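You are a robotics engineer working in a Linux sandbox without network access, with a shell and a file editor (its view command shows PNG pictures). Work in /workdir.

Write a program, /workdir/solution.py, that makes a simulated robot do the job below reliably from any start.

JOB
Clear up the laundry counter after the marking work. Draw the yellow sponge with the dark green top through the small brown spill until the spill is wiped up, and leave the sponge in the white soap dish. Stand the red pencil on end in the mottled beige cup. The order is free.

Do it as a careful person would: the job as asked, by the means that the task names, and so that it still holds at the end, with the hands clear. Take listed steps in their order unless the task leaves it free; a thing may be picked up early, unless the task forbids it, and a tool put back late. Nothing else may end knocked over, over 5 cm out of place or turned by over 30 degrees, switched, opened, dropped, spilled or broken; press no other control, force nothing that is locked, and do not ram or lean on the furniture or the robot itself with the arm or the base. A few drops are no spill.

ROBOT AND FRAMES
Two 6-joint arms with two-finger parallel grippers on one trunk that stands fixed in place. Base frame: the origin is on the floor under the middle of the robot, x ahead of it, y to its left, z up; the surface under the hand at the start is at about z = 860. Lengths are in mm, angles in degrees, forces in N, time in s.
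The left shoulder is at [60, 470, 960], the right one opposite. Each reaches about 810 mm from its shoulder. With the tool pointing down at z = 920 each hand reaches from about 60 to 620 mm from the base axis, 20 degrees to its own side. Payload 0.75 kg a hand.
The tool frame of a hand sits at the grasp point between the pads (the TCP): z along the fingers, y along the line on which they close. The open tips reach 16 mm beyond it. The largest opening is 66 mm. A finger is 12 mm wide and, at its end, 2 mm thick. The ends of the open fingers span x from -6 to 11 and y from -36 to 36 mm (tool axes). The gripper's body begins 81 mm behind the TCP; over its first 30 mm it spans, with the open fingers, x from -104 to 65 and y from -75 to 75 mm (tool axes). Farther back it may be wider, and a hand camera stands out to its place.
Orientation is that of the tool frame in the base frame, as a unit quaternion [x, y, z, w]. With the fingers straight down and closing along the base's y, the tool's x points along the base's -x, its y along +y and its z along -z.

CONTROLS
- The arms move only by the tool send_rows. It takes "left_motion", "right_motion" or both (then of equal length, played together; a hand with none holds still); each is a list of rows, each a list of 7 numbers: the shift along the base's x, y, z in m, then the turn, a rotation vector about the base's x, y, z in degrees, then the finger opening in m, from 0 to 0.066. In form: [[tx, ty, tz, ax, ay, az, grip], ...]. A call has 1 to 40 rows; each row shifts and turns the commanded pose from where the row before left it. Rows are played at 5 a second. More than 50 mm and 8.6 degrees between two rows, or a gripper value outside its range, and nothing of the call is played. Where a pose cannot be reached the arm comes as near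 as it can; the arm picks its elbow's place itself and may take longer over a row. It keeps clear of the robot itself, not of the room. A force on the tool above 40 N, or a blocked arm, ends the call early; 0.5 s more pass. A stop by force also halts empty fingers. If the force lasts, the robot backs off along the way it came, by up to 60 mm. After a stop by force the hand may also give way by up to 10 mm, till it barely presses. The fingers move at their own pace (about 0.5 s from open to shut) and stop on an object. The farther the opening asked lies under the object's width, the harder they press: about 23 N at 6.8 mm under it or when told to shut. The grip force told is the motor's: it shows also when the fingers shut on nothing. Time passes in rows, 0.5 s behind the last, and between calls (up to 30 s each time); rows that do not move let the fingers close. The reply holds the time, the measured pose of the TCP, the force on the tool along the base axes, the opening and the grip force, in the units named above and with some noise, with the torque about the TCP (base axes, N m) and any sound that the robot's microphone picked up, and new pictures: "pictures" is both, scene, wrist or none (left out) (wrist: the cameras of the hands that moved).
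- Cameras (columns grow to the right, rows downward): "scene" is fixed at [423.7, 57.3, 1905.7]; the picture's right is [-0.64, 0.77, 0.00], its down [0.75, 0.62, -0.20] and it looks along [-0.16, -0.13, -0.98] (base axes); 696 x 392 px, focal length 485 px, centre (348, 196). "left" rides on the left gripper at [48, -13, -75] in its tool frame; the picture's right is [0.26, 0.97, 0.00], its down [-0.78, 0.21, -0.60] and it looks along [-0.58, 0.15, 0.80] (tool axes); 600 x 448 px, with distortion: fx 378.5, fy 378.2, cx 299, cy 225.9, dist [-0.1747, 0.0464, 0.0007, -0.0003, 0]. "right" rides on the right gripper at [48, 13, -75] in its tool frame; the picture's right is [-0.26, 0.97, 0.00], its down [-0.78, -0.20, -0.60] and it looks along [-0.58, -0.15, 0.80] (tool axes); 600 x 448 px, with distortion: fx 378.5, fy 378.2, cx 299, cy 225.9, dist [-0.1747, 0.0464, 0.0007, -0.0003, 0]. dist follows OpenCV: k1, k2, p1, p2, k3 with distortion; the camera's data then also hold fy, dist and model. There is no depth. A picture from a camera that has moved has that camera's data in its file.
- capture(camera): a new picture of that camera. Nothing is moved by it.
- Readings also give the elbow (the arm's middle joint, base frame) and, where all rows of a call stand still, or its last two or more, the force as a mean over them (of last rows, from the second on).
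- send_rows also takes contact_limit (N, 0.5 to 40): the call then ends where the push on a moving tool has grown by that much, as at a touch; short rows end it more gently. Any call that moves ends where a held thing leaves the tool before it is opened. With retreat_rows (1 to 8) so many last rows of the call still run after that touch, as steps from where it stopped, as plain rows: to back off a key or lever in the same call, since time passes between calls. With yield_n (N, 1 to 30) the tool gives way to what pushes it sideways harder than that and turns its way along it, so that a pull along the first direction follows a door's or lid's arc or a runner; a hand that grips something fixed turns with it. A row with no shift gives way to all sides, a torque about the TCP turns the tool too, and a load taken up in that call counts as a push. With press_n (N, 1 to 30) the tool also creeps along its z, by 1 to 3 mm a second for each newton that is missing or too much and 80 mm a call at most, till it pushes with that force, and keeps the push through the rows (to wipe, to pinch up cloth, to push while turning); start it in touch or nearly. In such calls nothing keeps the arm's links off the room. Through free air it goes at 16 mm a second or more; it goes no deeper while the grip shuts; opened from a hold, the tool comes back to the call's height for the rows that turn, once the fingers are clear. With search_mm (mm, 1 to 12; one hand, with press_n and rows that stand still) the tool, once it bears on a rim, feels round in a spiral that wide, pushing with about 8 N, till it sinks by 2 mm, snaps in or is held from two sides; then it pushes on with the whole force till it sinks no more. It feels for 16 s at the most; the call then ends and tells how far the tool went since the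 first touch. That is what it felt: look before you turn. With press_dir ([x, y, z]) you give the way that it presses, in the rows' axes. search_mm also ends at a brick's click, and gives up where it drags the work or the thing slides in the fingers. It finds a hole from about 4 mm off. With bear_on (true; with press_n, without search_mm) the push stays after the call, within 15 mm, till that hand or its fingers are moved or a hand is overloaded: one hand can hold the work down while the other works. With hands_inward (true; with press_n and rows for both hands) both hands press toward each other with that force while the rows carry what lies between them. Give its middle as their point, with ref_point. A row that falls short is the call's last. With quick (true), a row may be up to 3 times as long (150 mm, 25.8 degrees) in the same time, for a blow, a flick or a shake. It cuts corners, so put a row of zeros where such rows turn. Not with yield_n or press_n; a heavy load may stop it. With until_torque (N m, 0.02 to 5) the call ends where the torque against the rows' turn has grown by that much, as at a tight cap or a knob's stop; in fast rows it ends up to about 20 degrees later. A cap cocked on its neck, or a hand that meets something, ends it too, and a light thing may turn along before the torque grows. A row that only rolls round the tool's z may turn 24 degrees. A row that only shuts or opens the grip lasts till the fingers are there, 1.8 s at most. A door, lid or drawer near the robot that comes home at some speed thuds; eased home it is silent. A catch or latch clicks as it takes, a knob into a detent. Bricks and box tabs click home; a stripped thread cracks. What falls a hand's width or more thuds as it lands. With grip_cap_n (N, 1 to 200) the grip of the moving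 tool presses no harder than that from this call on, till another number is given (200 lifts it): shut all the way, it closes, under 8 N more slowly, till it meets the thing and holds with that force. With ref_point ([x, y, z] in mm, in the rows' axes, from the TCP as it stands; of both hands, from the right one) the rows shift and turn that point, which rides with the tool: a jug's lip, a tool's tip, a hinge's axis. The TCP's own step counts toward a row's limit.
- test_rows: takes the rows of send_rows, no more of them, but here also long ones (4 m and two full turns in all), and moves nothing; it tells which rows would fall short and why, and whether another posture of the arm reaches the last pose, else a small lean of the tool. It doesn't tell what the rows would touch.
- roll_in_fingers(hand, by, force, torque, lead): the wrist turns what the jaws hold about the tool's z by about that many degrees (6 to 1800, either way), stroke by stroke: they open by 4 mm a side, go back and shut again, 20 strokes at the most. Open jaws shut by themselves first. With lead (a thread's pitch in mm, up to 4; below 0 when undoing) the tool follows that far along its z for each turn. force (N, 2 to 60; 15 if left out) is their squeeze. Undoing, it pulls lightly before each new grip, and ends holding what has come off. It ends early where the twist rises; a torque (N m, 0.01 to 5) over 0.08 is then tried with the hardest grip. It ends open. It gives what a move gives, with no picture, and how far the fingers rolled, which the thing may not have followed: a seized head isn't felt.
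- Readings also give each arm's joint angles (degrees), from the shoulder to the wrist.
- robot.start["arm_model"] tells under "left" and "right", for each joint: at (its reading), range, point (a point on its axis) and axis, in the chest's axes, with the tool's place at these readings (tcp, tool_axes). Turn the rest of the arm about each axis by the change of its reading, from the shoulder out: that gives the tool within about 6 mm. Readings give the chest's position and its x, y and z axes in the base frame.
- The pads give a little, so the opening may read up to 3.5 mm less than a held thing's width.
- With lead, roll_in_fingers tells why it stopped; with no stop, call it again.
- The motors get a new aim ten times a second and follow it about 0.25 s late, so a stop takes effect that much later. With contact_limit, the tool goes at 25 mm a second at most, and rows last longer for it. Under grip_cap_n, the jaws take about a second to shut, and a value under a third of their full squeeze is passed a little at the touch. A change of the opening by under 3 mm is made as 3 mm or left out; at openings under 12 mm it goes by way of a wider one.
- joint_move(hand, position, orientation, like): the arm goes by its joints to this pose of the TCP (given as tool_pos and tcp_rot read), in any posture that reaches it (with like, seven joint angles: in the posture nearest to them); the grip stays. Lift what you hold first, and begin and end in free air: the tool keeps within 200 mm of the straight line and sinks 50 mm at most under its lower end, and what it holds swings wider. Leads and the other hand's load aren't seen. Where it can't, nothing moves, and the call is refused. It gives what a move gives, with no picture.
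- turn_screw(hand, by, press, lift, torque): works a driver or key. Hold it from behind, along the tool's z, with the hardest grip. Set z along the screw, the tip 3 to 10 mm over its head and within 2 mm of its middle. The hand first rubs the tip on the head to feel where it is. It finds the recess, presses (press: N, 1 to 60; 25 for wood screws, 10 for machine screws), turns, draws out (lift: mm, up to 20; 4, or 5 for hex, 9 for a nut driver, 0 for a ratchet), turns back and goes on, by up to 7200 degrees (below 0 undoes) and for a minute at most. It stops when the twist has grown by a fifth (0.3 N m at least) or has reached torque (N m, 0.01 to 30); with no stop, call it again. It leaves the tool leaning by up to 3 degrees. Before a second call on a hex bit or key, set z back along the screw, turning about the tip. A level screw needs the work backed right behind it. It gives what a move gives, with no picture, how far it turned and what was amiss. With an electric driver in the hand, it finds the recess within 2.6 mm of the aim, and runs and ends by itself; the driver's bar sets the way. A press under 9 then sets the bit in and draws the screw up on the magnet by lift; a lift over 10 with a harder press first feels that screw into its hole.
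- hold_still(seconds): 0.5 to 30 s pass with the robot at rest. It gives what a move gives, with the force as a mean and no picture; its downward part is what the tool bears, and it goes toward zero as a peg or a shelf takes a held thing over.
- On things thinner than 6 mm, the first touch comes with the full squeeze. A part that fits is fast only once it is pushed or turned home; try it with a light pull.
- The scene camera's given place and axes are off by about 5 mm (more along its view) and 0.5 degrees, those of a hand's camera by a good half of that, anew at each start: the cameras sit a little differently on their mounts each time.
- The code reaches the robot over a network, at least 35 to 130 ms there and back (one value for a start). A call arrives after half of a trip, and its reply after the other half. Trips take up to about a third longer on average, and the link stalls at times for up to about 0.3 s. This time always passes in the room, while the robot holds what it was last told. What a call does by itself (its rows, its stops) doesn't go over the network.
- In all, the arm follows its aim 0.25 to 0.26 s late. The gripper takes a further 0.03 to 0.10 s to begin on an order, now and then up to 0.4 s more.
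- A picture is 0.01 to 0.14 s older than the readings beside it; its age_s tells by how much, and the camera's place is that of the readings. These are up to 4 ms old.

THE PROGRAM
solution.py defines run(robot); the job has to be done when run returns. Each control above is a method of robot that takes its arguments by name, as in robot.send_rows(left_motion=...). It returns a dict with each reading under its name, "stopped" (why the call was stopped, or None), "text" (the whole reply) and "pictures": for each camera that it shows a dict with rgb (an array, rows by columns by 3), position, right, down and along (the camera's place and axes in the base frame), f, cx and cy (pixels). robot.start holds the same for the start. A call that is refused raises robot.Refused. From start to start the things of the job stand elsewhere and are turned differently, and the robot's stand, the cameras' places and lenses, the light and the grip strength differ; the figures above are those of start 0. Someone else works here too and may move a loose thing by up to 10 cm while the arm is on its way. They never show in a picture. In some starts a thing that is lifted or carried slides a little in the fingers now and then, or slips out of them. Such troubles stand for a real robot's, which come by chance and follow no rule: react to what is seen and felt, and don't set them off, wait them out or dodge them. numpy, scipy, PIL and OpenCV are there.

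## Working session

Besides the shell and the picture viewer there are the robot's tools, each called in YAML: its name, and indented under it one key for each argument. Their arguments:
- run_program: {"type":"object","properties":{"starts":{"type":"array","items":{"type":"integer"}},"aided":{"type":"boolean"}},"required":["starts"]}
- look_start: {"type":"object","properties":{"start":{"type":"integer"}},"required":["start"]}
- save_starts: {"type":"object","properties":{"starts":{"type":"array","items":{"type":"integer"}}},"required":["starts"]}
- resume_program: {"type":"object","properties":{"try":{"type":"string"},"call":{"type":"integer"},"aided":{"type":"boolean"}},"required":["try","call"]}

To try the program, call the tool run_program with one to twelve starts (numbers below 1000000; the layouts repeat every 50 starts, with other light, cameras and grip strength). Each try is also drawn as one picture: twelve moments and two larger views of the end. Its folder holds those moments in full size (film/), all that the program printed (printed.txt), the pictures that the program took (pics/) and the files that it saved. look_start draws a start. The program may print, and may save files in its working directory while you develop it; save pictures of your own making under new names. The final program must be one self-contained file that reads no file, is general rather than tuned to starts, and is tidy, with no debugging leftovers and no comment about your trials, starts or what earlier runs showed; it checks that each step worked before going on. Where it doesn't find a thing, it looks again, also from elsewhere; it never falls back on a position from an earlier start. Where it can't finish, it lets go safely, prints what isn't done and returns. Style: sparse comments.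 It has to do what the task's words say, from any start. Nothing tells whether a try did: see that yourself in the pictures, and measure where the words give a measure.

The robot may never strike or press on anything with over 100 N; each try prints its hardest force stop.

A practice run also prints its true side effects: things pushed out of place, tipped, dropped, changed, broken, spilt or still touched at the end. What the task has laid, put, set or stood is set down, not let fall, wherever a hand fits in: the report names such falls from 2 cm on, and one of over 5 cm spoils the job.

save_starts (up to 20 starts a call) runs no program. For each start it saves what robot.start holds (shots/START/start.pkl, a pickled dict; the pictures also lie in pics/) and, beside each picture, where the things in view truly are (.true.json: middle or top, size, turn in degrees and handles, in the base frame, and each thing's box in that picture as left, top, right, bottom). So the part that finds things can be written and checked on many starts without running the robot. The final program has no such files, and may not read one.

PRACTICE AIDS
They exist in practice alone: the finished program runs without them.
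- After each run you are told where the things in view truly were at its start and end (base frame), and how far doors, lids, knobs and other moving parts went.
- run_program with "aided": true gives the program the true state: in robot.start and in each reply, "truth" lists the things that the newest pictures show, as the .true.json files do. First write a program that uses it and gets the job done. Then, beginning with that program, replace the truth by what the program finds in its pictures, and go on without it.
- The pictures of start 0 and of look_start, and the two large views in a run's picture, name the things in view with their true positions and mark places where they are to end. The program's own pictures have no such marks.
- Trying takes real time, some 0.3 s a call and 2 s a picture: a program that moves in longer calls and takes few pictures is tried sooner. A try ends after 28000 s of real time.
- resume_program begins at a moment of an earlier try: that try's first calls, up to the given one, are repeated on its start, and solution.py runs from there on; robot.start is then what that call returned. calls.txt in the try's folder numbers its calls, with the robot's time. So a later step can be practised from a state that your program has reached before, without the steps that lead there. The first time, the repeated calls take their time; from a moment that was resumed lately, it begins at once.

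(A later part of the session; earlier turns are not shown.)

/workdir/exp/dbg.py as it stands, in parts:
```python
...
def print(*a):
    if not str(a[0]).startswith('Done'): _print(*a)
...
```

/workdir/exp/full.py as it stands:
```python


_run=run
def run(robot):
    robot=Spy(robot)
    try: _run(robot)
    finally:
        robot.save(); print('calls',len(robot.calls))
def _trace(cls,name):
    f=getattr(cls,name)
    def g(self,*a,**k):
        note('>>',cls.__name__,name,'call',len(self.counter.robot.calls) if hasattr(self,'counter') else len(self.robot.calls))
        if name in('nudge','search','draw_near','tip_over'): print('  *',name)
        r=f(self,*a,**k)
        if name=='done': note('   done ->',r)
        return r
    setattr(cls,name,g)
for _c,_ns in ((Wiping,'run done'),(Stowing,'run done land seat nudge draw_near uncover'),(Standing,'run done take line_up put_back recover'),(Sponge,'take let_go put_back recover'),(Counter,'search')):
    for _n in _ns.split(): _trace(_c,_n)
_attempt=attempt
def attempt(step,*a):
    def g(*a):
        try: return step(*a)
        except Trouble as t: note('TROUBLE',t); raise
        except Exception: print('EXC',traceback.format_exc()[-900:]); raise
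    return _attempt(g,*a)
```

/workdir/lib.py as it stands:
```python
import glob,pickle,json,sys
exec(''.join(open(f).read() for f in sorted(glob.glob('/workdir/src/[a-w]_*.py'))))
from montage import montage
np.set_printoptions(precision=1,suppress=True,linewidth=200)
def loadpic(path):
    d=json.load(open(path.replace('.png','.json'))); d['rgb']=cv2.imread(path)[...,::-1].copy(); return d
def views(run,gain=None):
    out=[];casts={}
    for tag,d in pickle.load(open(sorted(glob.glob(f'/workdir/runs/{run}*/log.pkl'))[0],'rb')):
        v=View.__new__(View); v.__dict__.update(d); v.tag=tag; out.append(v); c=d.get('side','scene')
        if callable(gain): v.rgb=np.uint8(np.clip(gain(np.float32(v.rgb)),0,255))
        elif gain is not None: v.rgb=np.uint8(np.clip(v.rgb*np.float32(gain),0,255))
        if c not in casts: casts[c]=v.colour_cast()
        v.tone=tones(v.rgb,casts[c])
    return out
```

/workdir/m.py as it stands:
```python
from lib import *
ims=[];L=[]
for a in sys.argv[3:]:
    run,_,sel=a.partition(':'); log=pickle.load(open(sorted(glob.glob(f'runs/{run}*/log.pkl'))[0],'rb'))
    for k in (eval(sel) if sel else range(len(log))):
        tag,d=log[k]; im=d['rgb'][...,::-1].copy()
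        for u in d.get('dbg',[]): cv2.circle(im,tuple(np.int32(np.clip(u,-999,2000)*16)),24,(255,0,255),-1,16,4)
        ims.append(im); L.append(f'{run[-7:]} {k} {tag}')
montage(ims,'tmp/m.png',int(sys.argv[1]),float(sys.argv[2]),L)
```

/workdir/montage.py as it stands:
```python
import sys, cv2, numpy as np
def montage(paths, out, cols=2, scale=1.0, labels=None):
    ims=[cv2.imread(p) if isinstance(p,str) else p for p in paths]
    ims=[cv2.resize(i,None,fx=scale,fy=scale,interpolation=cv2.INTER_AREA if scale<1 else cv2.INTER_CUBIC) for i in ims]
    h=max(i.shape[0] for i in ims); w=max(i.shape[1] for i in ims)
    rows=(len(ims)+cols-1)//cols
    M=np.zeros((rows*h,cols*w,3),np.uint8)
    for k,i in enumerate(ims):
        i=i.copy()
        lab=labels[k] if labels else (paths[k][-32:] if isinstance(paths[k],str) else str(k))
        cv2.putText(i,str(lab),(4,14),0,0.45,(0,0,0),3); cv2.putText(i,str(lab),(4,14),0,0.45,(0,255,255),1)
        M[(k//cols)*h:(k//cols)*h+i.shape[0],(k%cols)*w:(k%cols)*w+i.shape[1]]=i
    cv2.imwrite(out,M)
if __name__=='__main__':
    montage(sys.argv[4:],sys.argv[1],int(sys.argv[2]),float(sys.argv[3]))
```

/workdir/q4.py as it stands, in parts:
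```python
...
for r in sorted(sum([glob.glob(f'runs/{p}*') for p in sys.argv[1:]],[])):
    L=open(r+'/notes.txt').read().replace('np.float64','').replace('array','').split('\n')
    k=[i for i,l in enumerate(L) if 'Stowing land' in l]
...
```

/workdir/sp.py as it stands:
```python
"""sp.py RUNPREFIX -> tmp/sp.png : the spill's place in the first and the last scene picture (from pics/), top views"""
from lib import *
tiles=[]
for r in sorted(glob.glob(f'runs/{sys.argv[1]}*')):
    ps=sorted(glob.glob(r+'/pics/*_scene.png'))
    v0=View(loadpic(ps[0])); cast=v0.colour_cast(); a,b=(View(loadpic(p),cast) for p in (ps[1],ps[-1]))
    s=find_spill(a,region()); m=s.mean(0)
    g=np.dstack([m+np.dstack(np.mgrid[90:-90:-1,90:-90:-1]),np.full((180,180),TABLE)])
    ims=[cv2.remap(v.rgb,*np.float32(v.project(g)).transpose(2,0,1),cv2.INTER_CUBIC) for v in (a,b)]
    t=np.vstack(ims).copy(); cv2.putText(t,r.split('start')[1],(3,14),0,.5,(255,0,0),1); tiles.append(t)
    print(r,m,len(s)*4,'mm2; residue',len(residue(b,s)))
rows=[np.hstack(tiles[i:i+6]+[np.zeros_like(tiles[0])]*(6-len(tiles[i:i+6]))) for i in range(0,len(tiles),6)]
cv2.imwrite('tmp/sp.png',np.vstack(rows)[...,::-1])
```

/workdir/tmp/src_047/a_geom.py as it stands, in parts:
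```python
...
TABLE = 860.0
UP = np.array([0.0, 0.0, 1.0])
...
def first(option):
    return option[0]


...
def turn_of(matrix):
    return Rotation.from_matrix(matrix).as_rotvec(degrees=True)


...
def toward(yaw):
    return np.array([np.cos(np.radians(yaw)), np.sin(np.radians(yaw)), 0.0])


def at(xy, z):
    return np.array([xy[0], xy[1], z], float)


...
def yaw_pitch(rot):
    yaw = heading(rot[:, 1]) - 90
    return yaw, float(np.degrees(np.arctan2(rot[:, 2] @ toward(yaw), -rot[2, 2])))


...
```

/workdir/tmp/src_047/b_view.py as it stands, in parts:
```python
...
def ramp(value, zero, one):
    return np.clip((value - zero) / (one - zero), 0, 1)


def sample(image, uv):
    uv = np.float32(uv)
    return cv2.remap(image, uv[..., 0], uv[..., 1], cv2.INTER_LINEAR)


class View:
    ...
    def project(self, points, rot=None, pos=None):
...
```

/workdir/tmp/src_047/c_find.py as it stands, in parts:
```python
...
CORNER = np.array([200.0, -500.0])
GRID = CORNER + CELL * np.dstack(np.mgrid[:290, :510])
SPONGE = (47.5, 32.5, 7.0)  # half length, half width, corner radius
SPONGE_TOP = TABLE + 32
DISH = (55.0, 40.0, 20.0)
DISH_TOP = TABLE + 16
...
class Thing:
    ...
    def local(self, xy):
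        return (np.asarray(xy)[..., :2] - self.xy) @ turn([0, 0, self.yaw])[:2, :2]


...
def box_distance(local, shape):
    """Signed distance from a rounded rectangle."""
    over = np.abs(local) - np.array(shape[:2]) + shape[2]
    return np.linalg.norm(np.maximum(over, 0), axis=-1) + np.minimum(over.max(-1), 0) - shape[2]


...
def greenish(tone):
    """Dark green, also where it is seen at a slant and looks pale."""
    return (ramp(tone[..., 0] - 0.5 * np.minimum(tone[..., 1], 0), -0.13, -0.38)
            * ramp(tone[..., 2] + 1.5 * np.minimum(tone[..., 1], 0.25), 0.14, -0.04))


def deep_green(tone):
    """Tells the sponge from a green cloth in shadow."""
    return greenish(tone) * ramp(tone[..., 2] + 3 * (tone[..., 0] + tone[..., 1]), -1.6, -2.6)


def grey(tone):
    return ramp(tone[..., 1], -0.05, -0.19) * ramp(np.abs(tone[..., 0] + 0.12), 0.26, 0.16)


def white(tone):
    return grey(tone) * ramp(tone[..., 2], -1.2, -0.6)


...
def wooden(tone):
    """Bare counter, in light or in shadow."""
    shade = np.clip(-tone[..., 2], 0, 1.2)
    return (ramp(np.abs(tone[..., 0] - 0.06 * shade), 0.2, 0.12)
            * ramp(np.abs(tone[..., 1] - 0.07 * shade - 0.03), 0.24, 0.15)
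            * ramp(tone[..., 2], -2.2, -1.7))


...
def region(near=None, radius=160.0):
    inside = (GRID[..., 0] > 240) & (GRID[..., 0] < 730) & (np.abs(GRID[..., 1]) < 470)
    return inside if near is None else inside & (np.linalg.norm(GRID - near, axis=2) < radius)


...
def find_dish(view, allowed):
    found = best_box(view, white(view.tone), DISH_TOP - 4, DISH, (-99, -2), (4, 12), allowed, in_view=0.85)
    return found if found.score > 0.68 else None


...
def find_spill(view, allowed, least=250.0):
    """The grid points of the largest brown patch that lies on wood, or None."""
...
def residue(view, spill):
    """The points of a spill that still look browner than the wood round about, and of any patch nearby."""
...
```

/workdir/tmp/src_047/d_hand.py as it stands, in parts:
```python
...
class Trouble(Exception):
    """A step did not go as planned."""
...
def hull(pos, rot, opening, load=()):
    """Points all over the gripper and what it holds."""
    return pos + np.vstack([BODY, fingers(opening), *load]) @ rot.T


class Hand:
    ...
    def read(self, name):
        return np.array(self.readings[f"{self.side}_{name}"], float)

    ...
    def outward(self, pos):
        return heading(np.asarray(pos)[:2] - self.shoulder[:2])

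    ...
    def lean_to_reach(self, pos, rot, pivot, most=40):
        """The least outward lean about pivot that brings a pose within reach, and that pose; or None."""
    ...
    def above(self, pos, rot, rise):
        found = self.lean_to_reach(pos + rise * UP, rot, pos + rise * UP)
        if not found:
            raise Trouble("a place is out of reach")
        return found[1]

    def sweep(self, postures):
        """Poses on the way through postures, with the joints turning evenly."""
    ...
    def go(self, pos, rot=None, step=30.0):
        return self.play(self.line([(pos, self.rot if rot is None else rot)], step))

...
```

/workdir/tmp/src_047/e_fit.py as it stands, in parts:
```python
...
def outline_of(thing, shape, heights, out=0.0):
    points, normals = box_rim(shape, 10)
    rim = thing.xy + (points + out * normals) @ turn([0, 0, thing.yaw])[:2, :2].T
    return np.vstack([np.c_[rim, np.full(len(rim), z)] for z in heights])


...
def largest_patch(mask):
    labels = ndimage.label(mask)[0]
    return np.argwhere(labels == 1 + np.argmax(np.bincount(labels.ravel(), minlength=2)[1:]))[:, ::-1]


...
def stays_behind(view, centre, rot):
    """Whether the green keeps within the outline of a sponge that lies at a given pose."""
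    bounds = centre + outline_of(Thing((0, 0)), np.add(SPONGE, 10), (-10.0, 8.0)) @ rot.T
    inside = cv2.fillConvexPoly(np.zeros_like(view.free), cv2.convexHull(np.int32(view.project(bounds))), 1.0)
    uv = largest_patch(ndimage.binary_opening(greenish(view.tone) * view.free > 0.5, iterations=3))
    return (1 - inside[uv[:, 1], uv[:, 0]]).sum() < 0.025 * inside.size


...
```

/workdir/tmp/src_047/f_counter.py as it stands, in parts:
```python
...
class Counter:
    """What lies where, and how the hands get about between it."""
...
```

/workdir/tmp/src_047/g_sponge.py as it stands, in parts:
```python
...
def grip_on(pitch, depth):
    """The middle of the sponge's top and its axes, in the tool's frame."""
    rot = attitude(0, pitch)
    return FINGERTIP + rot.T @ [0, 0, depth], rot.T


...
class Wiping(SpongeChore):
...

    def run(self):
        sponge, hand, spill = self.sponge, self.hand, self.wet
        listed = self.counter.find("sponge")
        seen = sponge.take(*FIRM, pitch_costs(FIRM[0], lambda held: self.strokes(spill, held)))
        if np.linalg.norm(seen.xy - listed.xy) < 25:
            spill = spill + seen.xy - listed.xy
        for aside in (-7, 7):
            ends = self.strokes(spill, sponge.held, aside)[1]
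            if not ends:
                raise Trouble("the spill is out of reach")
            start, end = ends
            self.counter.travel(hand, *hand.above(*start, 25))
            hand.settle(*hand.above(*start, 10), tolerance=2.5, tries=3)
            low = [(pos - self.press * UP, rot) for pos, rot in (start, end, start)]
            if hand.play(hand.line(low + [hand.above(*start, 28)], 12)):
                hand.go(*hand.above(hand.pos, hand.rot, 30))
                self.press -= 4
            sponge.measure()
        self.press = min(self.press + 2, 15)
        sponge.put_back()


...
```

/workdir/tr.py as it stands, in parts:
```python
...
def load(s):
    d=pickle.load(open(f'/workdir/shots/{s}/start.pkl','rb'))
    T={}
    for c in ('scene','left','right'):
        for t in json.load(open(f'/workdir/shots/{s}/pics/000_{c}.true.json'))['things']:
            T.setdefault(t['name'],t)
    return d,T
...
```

```bash
cd /workdir; sed -n 1,125p runs/047_start82/notes.txt | sed 's/np.float64//g; s/array//g' | cut -c1-150 | tail -n +8
```

```text
7 call 12 scene
>> Wiping done call 12
   done -> False
>> Wiping run call 12
>> Sponge take call 12
8 call 14 sight/glance/vantage right [ 335.8 -129.   966. ] [-18.  12.] 66.0 0.1
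     fit_sponge {'yaw': (162.19), 'score': (1.0), 'centre': ([ 413.2, -140.3,  893.8]), 'tilt': ([-3.9, -2.9, -0.1])}
9 call 16 g/take/sight right [ 383.7 -137.8  932.1] [-17.  48.] 66.0 0.1
     close_sponge shift [ 5.4 -9.2 11. ] [-1.2  1.   1.3] 0.99
10 call 18 g/take/sight right [ 381.8 -131.2  931. ] [-16.  48.] 66.0 0.0
     close_sponge shift [-0.1 -0.3 -0.5] [ 0.   0.2 -0.2] 0.99
11 call 28 take/measure/look right [ 396.  -133.8  930.6] [-17.  48.] 45.6 5.1
     fit_held None
12 call 33 run/measure/look right [556.7  50.5 925.3] [49. 51.] 45.6 5.6
     fit_held None
13 call 38 run/measure/look right [574.6  49.1 926.6] [49. 55.] 45.6 4.7
     fit_held None
>> Sponge put_back call 38
>> Sponge let_go call 40
14 call 43 put_back/g/let_go right [ 418.5 -153.6  939.4] [-17.  48.] 65.8 0.1
15 call 45 scene
>> Wiping done call 45
   done -> False
>> Wiping run call 45
>> Sponge take call 45
16 call 47 sight/glance/vantage right [ 359.2 -151.3  969.8] [-24.  12.] 65.8 0.1
     fit_sponge {'yaw': (160.59), 'score': (1.0), 'centre': ([ 426. , -169.7,  882.8]), 'tilt': ([-0.8,  1.8,  0. ])}
17 call 49 g/take/sight right [ 403.5 -172.1  932.3] [-19.  48.] 65.8 0.1
     close_sponge shift [ 5.6 -8.6  8.3] [-1.   1.1  1.7] 0.97
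18 call 51 g/take/sight right [ 399.6 -164.4  928.2] [-18.  48.] 65.8 0.1
     close_sponge shift [ 0.  -0.9 -0. ] [-0.1  0.  -0. ] 0.99
19 call 59 take/measure/look right [ 417.2 -167.4  931.4] [-18.  49.] 45.1 4.6
     fit_held None
20 call 63 run/measure/look right [578.1  33.4 926.1] [49. 52.] 45.1 4.8
     fit_held None
21 call 67 run/measure/look right [575.9  51.8 931.7] [49. 56.] 45.1 4.7
     fit_held None
>> Sponge put_back call 67
>> Sponge let_go call 69
22 call 72 put_back/g/let_go right [ 421.1 -167.9  944.8] [-17.  48.] 66.0 0.1
23 call 74 scene
>> Wiping done call 74
   done -> False
>> Wiping run call 74
>> Sponge take call 74
24 call 76 sight/glance/vantage right [ 359.8 -162.7  970.3] [-24.  12.] 66.0 0.1
     fit_sponge {'yaw': (157.43), 'score': (1.0), 'centre': ([ 426.8, -182.4,  882.9]), 'tilt': ([-0.9,  1.6,  0. ])}
25 call 78 g/take/sight right [ 402.2 -180.9  932. ] [-22.  48.] 66.0 0.1
     close_sponge shift [ 5.8 -8.7  8.5] [-1.   1.1  1.4] 0.92
26 call 80 g/take/sight right [ 400.9 -173.1  931.3] [-21.  48.] 66.0 0.0
     close_sponge shift [-0.  -0.2 -0.1] [-0.1  0.2 -0.1] 0.93
27 call 91 take/measure/look right [ 415.4 -181.5  916.9] [-22.  48.] 44.6 6.2
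     fit_held None
28 call 97 run/measure/look right [577.8  51.7 924.4] [48. 56.] 44.6 5.1
     fit_held None
TROUBLE a place is out of reach
>> Sponge recover call 97
>> Sponge put_back call 97
>> Sponge let_go call 99
29 call 102 put_back/g/let_go right [ 419.5 -181.9  941.8] [-21.  48.] 66.0 0.1
30 call 105 put_back/g/let_go right [ 417.7 -181.7  942.2] [-21.  49.] 66.0 0.0
31 call 108 put_back/g/let_go right [ 418.2 -181.9  939.9] [-22.  48.] 66.0 0.1
TROUBLE the sponge clings to the fingers
   !! 111 [] stopped in row 5 (right hand): the held thing left the tool; the commanded pose is now the measured one
TROUBLE the arm was stopped on its way
32 call 113 scene
>> Wiping done call 113
   done -> False
>> Wiping run call 113
>> Sponge take call 113
TROUBLE the sponge is still in the hand
>> Sponge recover call 113
33 call 117 scene
>> Wiping done call 117
   done -> False
>> Wiping run call 117
>> Sponge take call 117
34 call 119 sight/glance/vantage right [ 443.5 -370.5  969.1] [90. 12.] 66.0 0.1
     fit_sponge None
TROUBLE the sponge is not where it was
>> Sponge recover call 119
35 call 124 scene
>> Wiping done call 124
   done -> False
>> Sponge recover call 124
36 call 127 scene
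37 call 128 scene
>> Stowing done call 128
   done -> False
>> Stowing run call 128
38 call 130 sight/glance/vantage right [ 473.9 -101.7  966.2] [ 0. 11.] 66.0 0.1
     fit_dish {'yaw': (1.02), 'score': (0.89), 'centre': ([563.7, -96.1, 877. ]), 'tilt': ([-4.8, -1.3, -0.1])}
39 call 132 g/run/sight right [558.8 -89.5 923.1] [ 2. 32.] 66.0 0.0
     close_dish shift [-2.9  2.2  2.1] [-0.2 -1.5  0.2] 0.98
>> Sponge take call 132
40 call 134 sight/glance/vantage right [ 447.7 -365.7  991.8] [89. 13.] 66.0 0.0
     fit_sponge {'yaw': (93.76), 'score': (0.93), 'centre': ([ 434.6, -297. ,  885.6]), 'tilt': ([-5.3,  2.4, -0.1])}
41 call 136 g/take/sight right [ 451.2 -290.1  930. ] [-266.   32.] 66.0 0.0
     close_sponge shift [-3.3 -1.5 -8.8] [-0.2 -0.3  1.1] 0.98
42 call 138 g/take/sight right [ 451.7 -289.8  931.2] [-265.   32.] 66.0 0.2
     close_sponge shift [-0.5  0.2 -0. ] [-0.  -0.2  0.1] 0.98
43 call 149 take/measure/look right [ 455.  -290.4  927.2] [-265.   32.] 52.1 3.1
     fit_held shift [-1.4  1.2  1.7] [-0.2 -2.  -4.9] 0.71
44 call 151 run/measure/look right [561.6 -86.  925.9] [ 6. 29.] 51.8 2.9
     fit_held shift [-0.4  1.2  1.5] [-0.2 -1.8 -5.5] 0.91
45 call 152 scene
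46 call 154 scene
TROUBLE the dish is not where it was
>> Sponge recover call 154
>> Sponge put_back call 154
>> Sponge let_go call 156
47 call 159 put_back/g/let_go right [ 433.  -267.6  943.7] [-259.   30.] 66.0 0.1
48 call 161 scene
>> Stowing done call 161
   done -> False
>> Stowing run call 161
>> Stowing uncover call 161
49 call 163 sight/glance/vantage right [475.2 -99.5 963.4] [-0. 11.] 66.0 0.0
```

View /workdir/runs/047_start82/film.png

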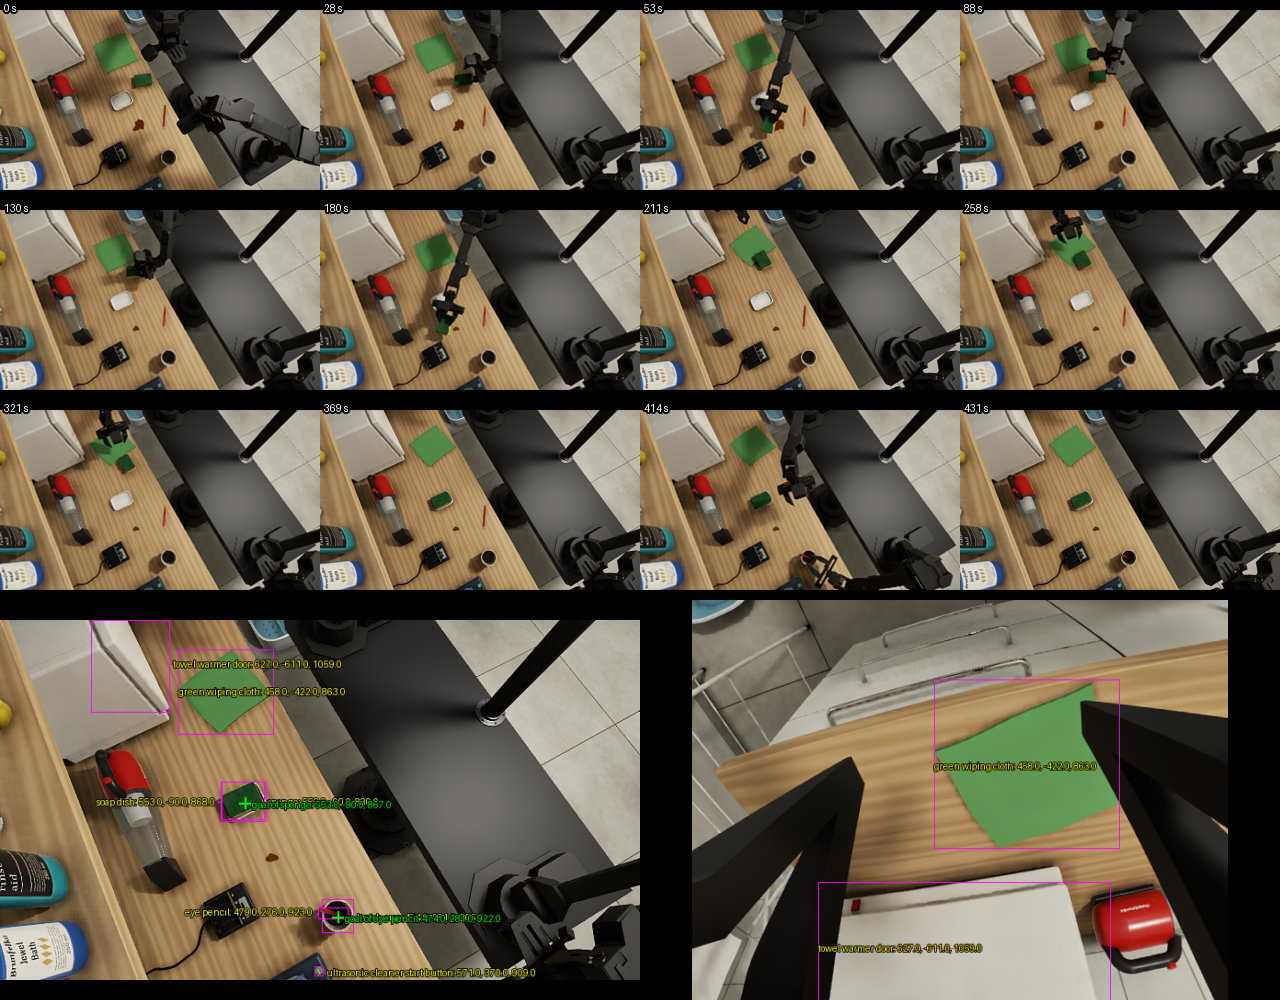

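```bash
cd /workdir && python - <<'E'
import glob,re,collections
num=lambda s:[float(x) for x in re.findall(r'-?\d+\.?\d*',s)]
C=collections.Counter()
for r in sorted(glob.glob('runs/0[3-9]*/notes.txt')):
    L=open(r).read().split('\n')
    for i,l in enumerate(L):
        if l.startswith('>> Sponge let_go'):
            n=0
            while i+1+n<len(L) and 'let_go right' in L[i+1+n]: n+=1
            if not n: continue
            p=round(num(L[i+1].split(']')[1])[1]/8)*8; kind='put_back' if 'put_back' in L[i+1] else 'dish'
            C[kind,p,n>1]+=1
            if n>1: print(r[5:-10],l[-8:],kind,p,n,'cling' if 'clings' in ' '.join(L[i+1+n:i+3+n]) else '')
print(sorted(C.items()))
E
python m.py 4 0.5 "047_start82:[27,28,29,31]"
python - <<'E'
import sys; sys.path.insert(0,'/workdir')
from lib import *
V=views('047_start82'); s=find_spill(V[7],region()); m=s.mean(0); print(m,s.min(0),s.max(0))
g=np.dstack([m+0.5*np.dstack(np.mgrid[120:-120:-1,120:-120:-1]),np.full((240,240),TABLE)])
t=np.hstack([cv2.remap(V[i].rgb,*np.float32(V[i].project(g)).transpose(2,0,1),cv2.INTER_CUBIC) for i in (7,15,23,33,35)])
for i in (15,23,33): r=residue(V[i],s); print(i,len(r)*4,r.mean(0))
a=cv2.imread('tmp/m.png'); cv2.imwrite('tmp/m.png',np.vstack([a,t[...,::-1]]))
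E
```

```text
[531.6  62.8] [504.  34.] [568.  90.]
15 2264 [531.6  62.8]
23 1128 [552.4  71. ]
33 984 [553.3  72.3]Traceback (most recent call last):
  File "<stdin>", line 11, in <module>
IndexError: list index out of range
```

View /workdir/tmp/m.png

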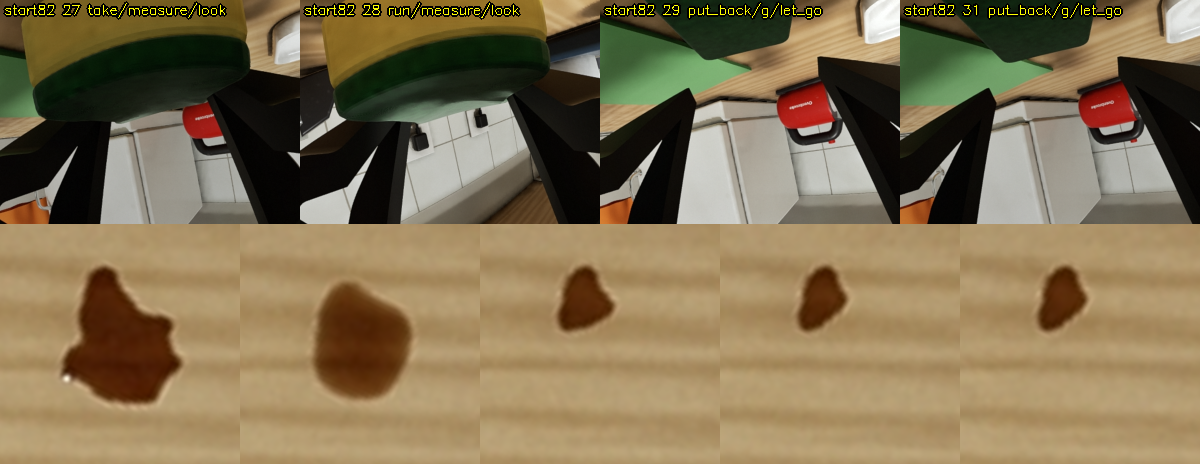

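```bash
cd /workdir && python - <<'E'
import glob,re,collections
num=lambda s:[float(x) for x in re.findall(r'-?\d+\.?\d*',s.replace('float64',''))]
for r in sorted(glob.glob('runs/0[3-9]*/notes.txt')):
    L=open(r).read().split('\n')
    n=sum(l.startswith('>> Wiping run') for l in L)
    if not n: continue
    e=next((i for i,l in enumerate(L) if 'Stowing done' in l),len(L))
    t=[num(l.split('right')[1]) for l in L[:e] if 'take/measure' in l]; w=[num(l.split('right')[1]) for l in L[:e] if 'run/measure' in l]
    if not w: continue
    import numpy as np
    d=np.hypot(w[0][0]-60,w[0][1]+470)
    if n>1 or d>705: print(r[5:-10],'rounds',n,'grip',t[0][4],'wipe',[x[4] for x in w],'dist %.0f'%d,'yaw',w[0][3])
E
python - <<'E'
import sys; sys.path.insert(0,'/workdir')
from lib import *
st,calls=pickle.load(open('runs/047_start82/calls.pkl','rb'))
for i in list(range(28,38))+list(range(59,67)):
    n,k,o=calls[i]; R=np.array(k['right_motion']); z=np.cumsum(R[:,2])*1000
    print(i+1,len(R),'dz min %.0f end %.0f'%(z.min(),z[-1]),np.array(o['right_tool_pos']),np.round(yaw_pitch(Rotation.from_quat(o['right_tcp_rot']).as_matrix())),o['right_ft_force'])
V=views('047_start82')
for i,c in((8,14),(9,16),(10,18),(12,33),(20,63)):
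    o=calls[c-1][2]; print(i,V[i].tool[0]-o['right_tool_pos'],turn_of(V[i].tool[1]@Rotation.from_quat(o['right_tcp_rot']).as_matrix().T))
E
```

```text
036_start36 rounds 2 grip 41.0 wipe [37.0, 41.0] dist 677 yaw 52.0
036_start38 rounds 2 grip 32.0 wipe [30.0, 33.0] dist 650 yaw 48.0
036_start39 rounds 2 grip 48.0 wipe [37.0, 40.0] dist 678 yaw 44.0
036_start8 rounds 2 grip 48.0 wipe [48.0, 49.0] dist 673 yaw 80.0
039_start1 rounds 2 grip 48.0 wipe [48.0, 52.0, 48.0, 48.0] dist 677 yaw 32.0
039_start30 rounds 3 grip 40.0 wipe [40.0, 39.0, 41.0] dist 681 yaw 51.0
039_start7 rounds 1 grip 48.0 wipe [48.0, 55.0] dist 710 yaw 49.0
042_start87 rounds 1 grip 48.0 wipe [47.0, 52.0] dist 706 yaw 49.0
044_start66 rounds 1 grip 48.0 wipe [52.0, 56.0] dist 721 yaw 49.0
046_start116 rounds 1 grip 48.0 wipe [52.0, 56.0] dist 717 yaw 49.0
046_start57 rounds 1 grip 49.0 wipe [49.0, 53.0] dist 711 yaw 49.0
047_start80 rounds 2 grip 40.0 wipe [38.0, 42.0] dist 672 yaw 50.0
047_start82 rounds 5 grip 48.0 wipe [51.0, 55.0, 52.0, 56.0, 56.0] dist 719 yaw 49.0
29 24 dz min -32 end -32 [558.7  44.9 920.5] [49. 51.] [4.2, 2.2, 4.6]
30 1 dz min -10 end -10 [556.5  46.9 909.6] [49. 52.] [4.2, 3.9, 5.6]
31 1 dz min 37 end 37 [557.8  48.  911.9] [49. 52.] [-0.9, 0.2, -5.3]
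32 24 dz min -51 end 23 [556.4  50.4 931.3] [49. 52.] [-0.4, 0.0, -8.9]
33 1 dz min 0 end 0 [556.7  50.5 932.5] [49. 52.] [-1.5, -1.0, -8.6]
34 1 dz min -33 end -33 [575.7  46.2 931.3] [49. 56.] [-18.9, -17.5, 0.8]
35 1 dz min -19 end -19 [574.8  48.4 919.1] [49. 57.] [3.9, 3.2, 5.5]
36 1 dz min 0 end 0 [574.4  48.  917.2] [49. 57.] [-3.1, -4.4, 3.2]
37 26 dz min -22 end 55 [574.2  48.9 931.7] [49. 56.] [-1.3, -1.4, -8.9]
38 1 dz min 0 end 0 [574.6  49.1 933.8] [49. 56.] [-2.0, -1.8, -8.6]
60 20 dz min -29 end -29 [571.6  35.3 924.7] [50. 51.] [-0.1, 0.3, 4.3]
61 1 dz min -7 end -7 [575.7  34.1 916.6] [49. 52.] [3.3, 3.3, 5.0]
62 28 dz min -21 end 56 [577.8  33.6 932.8] [49. 52.] [-1.1, -0.4, -8.6]
63 1 dz min 0 end 0 [578.1  33.4 933.5] [49. 52.] [0.0, -0.6, -7.8]
64 1 dz min -31 end -31 [577.4  46.9 941.3] [49. 57.] [1.3, -0.4, 4.6]
65 1 dz min -20 end -20 [575.8  48.8 919.6] [49. 57.] [4.3, 3.7, 5.7]
66 26 dz min -21 end 58 [575.7  52.  937.5] [49. 56.] [0.2, -0.6, -9.1]
67 1 dz min 0 end 0 [575.9  51.8 939.1] [49. 56.] [7.5, 7.2, -6.1]
8 [0. 0. 0.] [0. 0. 0.]
9 [0.  0.  2.5] [3.9 2.9 0.1]
10 [ 0.   0.  -7.7] [3.  4.2 0. ]
12 [ 0.   0.  -7.2] [3.1 4.4 0. ]
20 [ 0.   0.  -7.4] [3.2 4.1 0. ]
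```

```bash
cd /workdir && cat > c1.py <<'E'
"""green outside the laid sponge's outline in let_go views (should be none) and in held views (stand-in for clinging)"""
from lib import *
import re
def outside(view,score,centre,rot):
    bounds = centre + outline_of(Thing((0, 0)), np.add(SPONGE, 10), (-10.0, 8.0)) @ rot.T
    inside = cv2.fillConvexPoly(np.zeros_like(view.free), cv2.convexHull(np.int32(view.project(bounds))), 1.0)
    uv = largest_patch(ndimage.binary_opening(score * view.free > 0.5, iterations=3))
    return 100*(1 - inside[uv[:, 1], uv[:, 0]]).sum()/inside.size
A=[];B=[]
for r in sorted(glob.glob('runs/04[2467]*/log.pkl')):
    run=r[5:-8]; V=views(run+'/../'+run); last=None
    for i,v in enumerate(V):
        if not hasattr(v,'tool'): continue
        pos,rot=v.tool
        if 'measure' in v.tag: p=yaw_pitch(rot)[1]; last=grip_on(p,14); c=pos+rot@last[0]-[0,0,48]; B.append((run,i,round(p),*[outside(v,f(v.tone),c,rot@last[1]) for f in(greenish,deep_green)]))
        if 'let_go' in v.tag:
            p=yaw_pitch(rot)[1]; h=grip_on(p,14); c=at(pos+rot@h[0],SPONGE_TOP+2); A.append((run,i,round(p),*[outside(v,f(v.tone),c,rot@h[1]) for f in(greenish,deep_green)]))
print(len(A),'let_go'); [print(*x[:3],np.round(x[3:],1)) for x in A if max(x[3:])>0.7]
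print(len(B),'held; lowest deep:'); [print(*x[:3],np.round(x[3:],1)) for x in sorted(B,key=lambda x:x[4])[:6]]
E
python c1.py
```

```text
92 let_go
044_start66 30 52 [3.3 3. ]
046_start72 13 41 [9.8 3.6]
046_start72 14 41 [9.8 2.7]
046_start72 15 41 [10.1  3.9]
047_start82 29 48 [4.3 0. ]
047_start82 30 49 [4.2 0. ]
047_start82 31 48 [4.2 0. ]
218 held; lowest deep:
047_start80 11 40 [1.3 0. ]
046_start72 24 36 [11.6  0.9]
044_start66 23 48 [8.1 1.1]
047_start79 20 31 [10.3  1.1]
047_start79 21 38 [12.4  1.1]
047_start79 10 39 [8.2 2.1]
```

```bash
cd /workdir && python - <<'E'
def sub(f,a,b,n=1):
    s=open(f).read(); assert s.count(a)==n,(f,a,s.count(a)); open(f,'w').write(s.replace(a,b))
sub('src/e_fit.py','''    uv = largest_patch(ndimage.binary_opening(greenish(view.tone) * view.free > 0.5, iterations=3))
    return (1 - inside[uv[:, 1], uv[:, 0]]).sum() < 0.025 * inside.size
''','''
    def beyond(score):
        uv = largest_patch(ndimage.binary_opening(score * view.free > 0.5, iterations=3))
        return (1 - inside[uv[:, 1], uv[:, 0]]).sum() / inside.size

    return beyond(greenish(view.tone)) < 0.025 or beyond(deep_green(view.tone)) < 0.004
''')
sub('src/f_counter.py','''            raise Trouble("a place is out of reach")
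        enough, ways''','''            raise Trouble("a place is out of reach")
        if hull(hand.pos, hand.rot, hand.grip, hand.load)[:, 2].min() < TABLE + 10:
            hand.go(*hand.above(hand.pos, hand.rot, 30), step=10)
        enough, ways''')
sub('src/d_hand.py','''        found = self.lean_to_reach(pos + rise * UP, rot, pos + rise * UP)
        if not found:
            raise Trouble("a place is out of reach")
        return found[1]
''','''        for back in (0.0, 0.2, 0.5):
            place = pos + rise * (UP - back * toward(self.outward(pos)))
            found = self.lean_to_reach(place, rot, place)
            if found:
                return found[1]
        raise Trouble("a place is out of reach")
''')
f='src/g_sponge.py'
sub(f,'''            low = [(pos - self.press * UP, rot) for pos, rot in (start, end, start)]
''','''            low = [self.pressed(*pose) for pose in (start, end, start)]
''')
sub(f,'self.press = min(self.press + 2, 15)','self.press = min(self.press + 6, 24)')
sub(f,'''    def run(self):
        sponge, hand, spill = self.sponge''','''    def pressed(self, pos, rot):
        """The aim under a pose that presses the sponge on; one that leans has to be pushed flat first."""
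        hollow = (pos + rot @ self.sponge.held[0])[2] - SPONGE_TOP
        return pos - (self.press + 1.5 * hollow) * UP, rot

    def run(self):
        sponge, hand, spill = self.sponge''')
E
./build.sh exp/dbg.py exp/full.py; grep -n -B3 -A16 "left the fingers" runs/047_start80/notes.txt | sed 's/np.float64//g; s/array//g' | cut -c1-150
```

```text
1978 solution.py
18-     close_sponge shift [-0.3 -0.7 -0.3] [ 0.2 -0.2 -0.1] 0.99
19-   !! 25 [] stopped in row 1 (right hand): the held thing left the tool; the commanded pose is now the measured one
20-11 call 27 take/measure/look right [360.8 -97.5 921. ] [64. 40.] 42.2 0.0
21:TROUBLE the sponge left the fingers
22->> Sponge recover call 27
23-12 call 32 scene
24->> Wiping done call 32
25-   done -> False
26->> Wiping run call 32
27->> Sponge take call 32
28-13 call 34 sight/glance/vantage right [ 310.4 -141.4  969.7] [65. 11.] 66.0 0.1
29-     fit_sponge {'yaw': (64.27), 'score': (1.0), 'centre': ([343.3, -82.3, 894.4]), 'tilt': ([2.8, 4.8, 0. ])}
30-14 call 36 g/take/sight right [337.5 -83.8 932.5] [64. 40.] 66.0 0.0
31-     close_sponge shift [  1.1 -11.9   4. ] [-0.9 -1.1 -1.4] 0.97
32-15 call 38 g/take/sight right [346.7 -89.  929.6] [63. 40.] 66.0 0.0
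33-     close_sponge shift [-0.4 -0.2 -0.1] [ 0.4 -0.2 -0.2] 0.98
34-16 call 48 take/measure/look right [349.6 -87.7 925.1] [63. 40.] 45.6 4.9
35-     fit_held shift [11.2 -0.  -1.5] [-0.1 -2.3  0.6] 0.77
36-17 call 52 run/measure/look right [529.7  10.6 923.9] [50. 38.] 45.6 5.1
37-     fit_held shift [11.5 -0.  -5.3] [0.6 2.2 0.6] 0.72
```

run_program:
  starts: [82,132,107]

```text
start 82: the program ran to its end; ended at 294 s after 151 calls; force stops 0; side effects: none; picture: runs/048_start82/film.png
truly, at the start (base frame, mm): sponge middle [398.0, -135.0, 876.0]; soap dish middle [553.0, -90.0, 868.0], turned 179.0 degrees; eye pencil middle [393.0, 96.0, 864.0], turned 148.0 degrees; brush cup middle [474.0, 281.0, 905.0], turned 78.0 degrees; ultrasonic cleaner start button middle [571.0, 370.0, 909.0], slid to -0.0 (shut 0.0, open 4.0)
truly, at the end (base frame, mm): sponge middle [567.0, -164.0, 880.0]; soap dish middle [566.0, -162.0, 868.0], turned -178.0 degrees; eye pencil middle [480.0, 276.0, 922.0], turned -130.0 degrees; brush cup middle [474.0, 281.0, 905.0], turned 78.0 degrees; green wiping cloth middle [462.0, -372.0, 863.0], its own corners [[363.0, -268.0, 863.0], [357.0, -466.0, 863.0], [556.0, -472.0, 864.0], [562.0, -275.0, 865.0]], 100% lying open; ultrasonic cleaner start button middle [571.0, 370.0, 909.0], slid to -0.0 (shut 0.0, open 4.0); towel warmer door middle [627.0, -611.0, 1059.0], turned to 0.0 degrees (shut 0.0, open 110.0)
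truly, parts that move: ultrasonic cleaner start button slides from 0 (shut) to 4 (open) mm: -0 at the start, -0 to -0 on the way, -0 at the end; ultrasonic cleaner lid turns from 0 (shut) to 105 (open) degrees: -0 at the start, -0 to -0 on the way, -0 at the end; towel warmer door turns from 0 (shut) to 110 (open) degrees: 0 at the start, 0 to 0 on the way, 0 at the end; hand vacuum power button slides from 0 (shut) to 2 (open) mm: -0 at the start, -0 to -0 on the way, -0 at the end; cleaning cupboard right door turns from 0 (shut) to 100 (open) degrees: 0 at the start, 0 to 0 on the way, 0 at the end; mending chest top drawer slides from 0 (shut) to 420 (open) mm: 0 at the start, 0 to 0 on the way, 0 at the end; battery charger spring contact slides from 0 (shut) to 4 (open) mm: -0 at the start, -0 to -0 on the way, -0 at the end
Trouble: the dish is not where it was.
calls 151

start 132: the program ran to its end; ended at 287 s after 141 calls; force stops 0; side effects: none; picture: runs/048_start132/film.png
truly, at the start (base frame, mm): sponge middle [398.0, -135.0, 876.0]; soap dish middle [553.0, -90.0, 868.0], turned 179.0 degrees; eye pencil middle [393.0, 96.0, 864.0], turned 148.0 degrees; brush cup middle [474.0, 281.0, 905.0], turned 78.0 degrees; ultrasonic cleaner start button middle [571.0, 370.0, 909.0], slid to -0.0 (shut 0.0, open 4.0); green wiping cloth middle [462.0, -372.0, 863.0], its own corners [[363.0, -268.0, 863.0], [357.0, -466.0, 863.0], [556.0, -472.0, 864.0], [562.0, -275.0, 865.0]], 100% lying open
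truly, at the end (base frame, mm): sponge middle [610.0, -86.0, 880.0]; soap dish middle [610.0, -84.0, 868.0], turned 179.0 degrees; eye pencil middle [479.0, 275.0, 923.0], turned -120.0 degrees; brush cup middle [474.0, 281.0, 905.0], turned 78.0 degrees; green wiping cloth middle [462.0, -372.0, 863.0], its own corners [[363.0, -268.0, 863.0], [357.0, -466.0, 863.0], [556.0, -472.0, 864.0], [562.0, -275.0, 865.0]], 100% lying open; mixing cup middle [470.0, 650.0, 903.0], turned -90.0 degrees; ultrasonic cleaner start button middle [571.0, 370.0, 909.0], slid to -0.0 (shut 0.0, open 4.0); towel warmer door middle [627.0, -611.0, 1059.0], turned to 0.0 degrees (shut 0.0, open 110.0)
truly, parts that move: ultrasonic cleaner start button slides from 0 (shut) to 4 (open) mm: -0 at the start, -0 to -0 on the way, -0 at the end; ultrasonic cleaner lid turns from 0 (shut) to 105 (open) degrees: -0 at the start, -0 to -0 on the way, -0 at the end; towel warmer door turns from 0 (shut) to 110 (open) degrees: 0 at the start, 0 to 0 on the way, 0 at the end; hand vacuum power button slides from 0 (shut) to 2 (open) mm: -0 at the start, -0 to -0 on the way, -0 at the end; cleaning cupboard right door turns from 0 (shut) to 100 (open) degrees: 0 at the start, 0 to 0 on the way, 0 at the end; battery charger spring contact slides from 0 (shut) to 4 (open) mm: -0 at the start, -0 to -0 on the way, -0 at the end
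Trouble: the spill is out of reach.
Trouble: the dish is not where it was.
calls 141

start 107: the program ran to its end; ended at 298 s after 152 calls; force stops 0; side effects: none; picture: runs/048_start107/film.png
truly, at the start (base frame, mm): sponge middle [403.0, -36.0, 876.0]; soap dish middle [633.0, -194.0, 868.0], turned 170.0 degrees; eye pencil middle [374.0, 239.0, 864.0], turned 6.0 degrees; brush cup middle [551.0, 186.0, 905.0], turned 156.0 degrees; ultrasonic cleaner start button middle [571.0, 370.0, 909.0], slid to -0.0 (shut 0.0, open 4.0); green wiping cloth middle [462.0, -372.0, 863.0], its own corners [[363.0, -268.0, 863.0], [357.0, -466.0, 863.0], [556.0, -472.0, 864.0], [562.0, -275.0, 865.0]], 100% lying open; ultrasonic cleaner lid middle [658.0, 410.0, 984.0], turned to -0.0 degrees (shut 0.0, open 105.0)
truly, at the end (base frame, mm): sponge middle [631.0, -194.0, 880.0]; soap dish middle [633.0, -194.0, 868.0], turned 170.0 degrees; eye pencil middle [561.0, 170.0, 931.0], turned 32.0 degrees; brush cup middle [551.0, 186.0, 905.0], turned 156.0 degrees; green wiping cloth middle [462.0, -372.0, 863.0], its own corners [[363.0, -268.0, 863.0], [357.0, -466.0, 863.0], [556.0, -472.0, 864.0], [562.0, -275.0, 865.0]], 100% lying open; mixing cup middle [470.0, 650.0, 903.0], turned -90.0 degrees; ultrasonic cleaner start button middle [571.0, 370.0, 909.0], slid to -0.0 (shut 0.0, open 4.0); towel warmer door middle [627.0, -611.0, 1059.0], turned to 0.0 degrees (shut 0.0, open 110.0)
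truly, parts that move: ultrasonic cleaner start button slides from 0 (shut) to 4 (open) mm: -0 at the start, -0 to -0 on the way, -0 at the end; ultrasonic cleaner lid turns from 0 (shut) to 105 (open) degrees: -0 at the start, -0 to -0 on the way, -0 at the end; towel warmer door turns from 0 (shut) to 110 (open) degrees: 0 at the start, 0 to 0 on the way, 0 at the end; cleaning cupboard right door turns from 0 (shut) to 100 (open) degrees: 0 at the start, 0 to 0 on the way, 0 at the end; hand vacuum power button slides from 0 (shut) to 2 (open) mm: -0 at the start, -0 to -0 on the way, -0 at the end; battery charger spring contact slides from 0 (shut) to 4 (open) mm: -0 at the start, -0 to -0 on the way, -0 at the end; travel wash tube flip top turns from 0 (shut) to 150 (open) degrees: -0 at the start, -0 to -0 on the way, -0 at the end
Trouble: the dish is not where it was.
calls 152
```

```bash
cd /workdir; python sp.py 048; for r in runs/048*; do echo == $r; awk '/Stowing done/{exit} /measure|TROUBLE|done ->|fit_held shift/{print}' $r/notes.txt | cut -c1-110; grep -B2 "TROUBLE the dish" $r/notes.txt | sed 's/np.float64//g; s/array//g' | cut -c1-130; done
python - <<'E'
import sys; sys.path.insert(0,'/workdir')
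from lib import *
rows=[]
for run in ('048_start82','048_start132','048_start107'):
    V=[v for v in views(run) if v.tag=='scene'][:5]; s=find_spill(V[0],region()); m=s.mean(0)
    g=np.dstack([m+0.8*np.dstack(np.mgrid[75:-75:-1,75:-75:-1]),np.full((150,150),TABLE)])
    rows.append(np.hstack([cv2.remap(v.rgb,*np.float32(v.project(g)).transpose(2,0,1),cv2.INTER_CUBIC) for v in V]))
cv2.imwrite('tmp/m.png',np.vstack(rows)[...,::-1])
E
```

```text
runs/048_start107 [531.   70.6] 2044 mm2; residue 0
runs/048_start132 [525.8  62.5] 2320 mm2; residue 0
runs/048_start82 [531.6  62.7] 2240 mm2; residue 0
== runs/048_start107
   done -> False
   !! 31 [] stopped in row 2 (right hand): the held thing left the tool; the commanded pose is now the measure
   !! 32 [] stopped in row 1 (right hand): the held thing left the tool; the commanded pose is now the measure
   !! 33 [] stopped in row 1 (right hand): the held thing left the tool; the commanded pose is now the measure
10 call 35 take/measure/look right [404.7 -24.4 918.1] [-34.  48.] 45.1 6.2
11 call 39 run/measure/look right [571.9  25.9 912.8] [49. 48.] 45.1 6.1
12 call 45 run/measure/look right [568.9  52.9 923.1] [63. 60.] 45.1 6.2
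   done -> True
22 call 74 scene
23 call 76 scene
TROUBLE the dish is not where it was
== runs/048_start132
   done -> False
   !! 24 [] stopped in row 2 (right hand): the held thing left the tool; the commanded pose is now the measure
11 call 26 take/measure/look right [ 396.  -135.6  920.5] [-16.  48.] 42.8 5.6
12 call 30 run/measure/look right [559.2  48.4 922.4] [49. 52.] 42.8 5.8
13 call 34 run/measure/look right [579.2  50.3 923.7] [49. 56.] 42.8 5.6
   done -> False
   !! 52 [] stopped in row 1 (right hand): the held thing left the tool; the commanded pose is now the measure
19 call 54 take/measure/look right [ 395.4 -147.5  922. ] [-18.  48.] 42.2 5.8
20 call 60 run/measure/look right [580.   42.  920.2] [33. 55.] 42.2 5.6
TROUBLE the spill is out of reach
   done -> True
25 call 73 g/run/sight right [561.8 -88.1 920.9] [ 1. 32.] 65.6 0.1
     close_dish None
TROUBLE the dish is not where it was
== runs/048_start82
   done -> False
11 call 27 take/measure/look right [ 400.1 -133.4  922.8] [-17.  47.] 44.6 5.2
12 call 33 run/measure/look right [562.4  48.2 920.9] [49. 51.] 44.6 5.7
13 call 38 run/measure/look right [577.3  51.6 927.9] [49. 56.] 44.6 4.8
   done -> False
19 call 60 take/measure/look right [ 414.9 -171.4  917.3] [-18.  48.] 45.4 4.6
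20 call 66 run/measure/look right [580.5  51.7 920.1] [48. 59.] 45.4 4.7
21 call 71 run/measure/look right [556.3  91.4 937.8] [62. 68.] 45.4 4.3
   done -> True
26 call 83 g/run/sight right [559.6 -87.3 922.4] [ 1. 32.] 65.5 0.0
     close_dish None
TROUBLE the dish is not where it was
```

View /workdir/tmp/m.png

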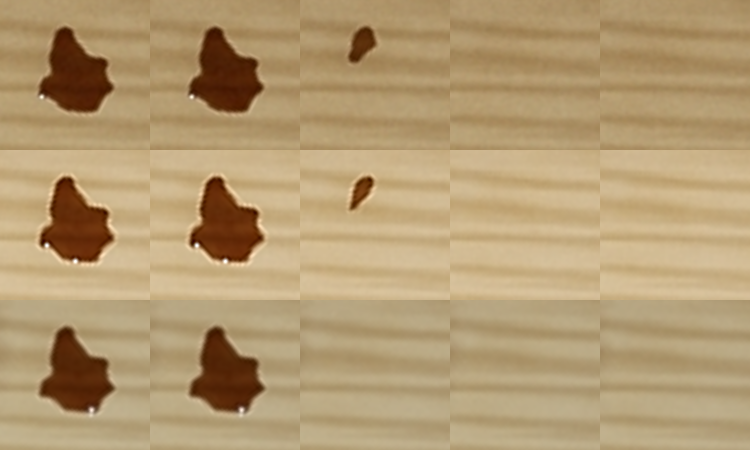

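```bash
cd /workdir && cat > c2.py <<'E'
from lib import *
import re
def maps(dish,before,now):
    def found(view, score):
        return sample(np.float32(score), view.project(np.dstack([GRID, np.full(GRID.shape[:2], DISH_TOP)]))) > 0.5
    distance, clear = box_distance(dish.local(GRID), DISH), cv2.erode(now.free, np.ones((15, 15)))
    gone = found(before, white(before.tone)) & found(now, wooden(now.tone)) & (distance < 20)
    pale = grey(now.tone) * ramp(now.tone[..., 2] + clear, -0.6, -0.3)
    come = found(before, cv2.erode(wooden(before.tone), np.ones((5, 5)))) & found(now, pale) & (distance < 120)
    return gone,come,ndimage.binary_opening(gone | come, np.ones((4, 4)))
rows=[]
for r in sorted(glob.glob('runs/04[2-9]*/notes.txt')):
    run=r[5:-10]; L=open(r).read().split('\n'); V=None
    for i,l in enumerate(L):
        if re.match(r'\d+ call \d+ scene',l) and 'fit_held' in L[i-1] and 'run/measure' in L[i-2]:
            V=V or views(run+'/../'+run); k=int(l.split()[0]); j=max(x for x in range(k) if V[x].tag=='scene')
            d=find_dish(V[j],region())
            if not d: continue
            g,c,o=maps(d,V[j],V[k]); a=4*o.sum()
            if a>60: print(run,k,'area',a,'gone',4*(g&o).sum(),'come',4*(c&o).sum(), 'ALARM' if 'TROUBLE' in L[i+2]+L[i+1] else '')
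            if run in sys.argv[1:] and a>250:
                n=tuple(slice(max(x-75,0),max(x-75,0)+150) for x in np.int32((d.xy-CORNER)/2)); uv=np.float32(V[k].project(np.dstack([GRID,np.full(GRID.shape[:2],DISH_TOP)])))
                ims=[np.pad(cv2.remap(V[x].rgb,uv[...,0],uv[...,1],1),((0,99),(0,0),(0,0)))[n] for x in (j,k)]; m=ims[1].copy(); P=lambda z:np.pad(z,((0,99),(0,0)))[n]
                m[P(g&o)]=(255,0,0); m[P(c&o)]=(0,0,255); rows.append(cv2.resize(np.hstack(ims+[m]),None,fx=1.4,fy=1.4))
if rows: cv2.imwrite('tmp/m.png',np.vstack(rows)[...,::-1])
E
python c2.py 048_start107 047_start82
```

```text
042_start52 25 area 80 gone 80 come 0 
042_start74 24 area 11260 gone 2192 come 9068 
043_start74 13 area 64 gone 64 come 0 
044_start124 24 area 64 gone 64 come 0 
044_start59 22 area 80 gone 80 come 0 
046_start50 22 area 64 gone 64 come 0 
046_start70 22 area 184 gone 184 come 0 
047_start80 31 area 128 gone 128 come 0 
047_start82 45 area 652 gone 128 come 524 ALARM
047_start82 55 area 1324 gone 0 come 1324 
047_start83 22 area 244 gone 0 come 244 
047_start86 22 area 64 gone 64 come 0 
048_start107 22 area 548 gone 0 come 548 ALARM
048_start107 32 area 112 gone 0 come 112 
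```

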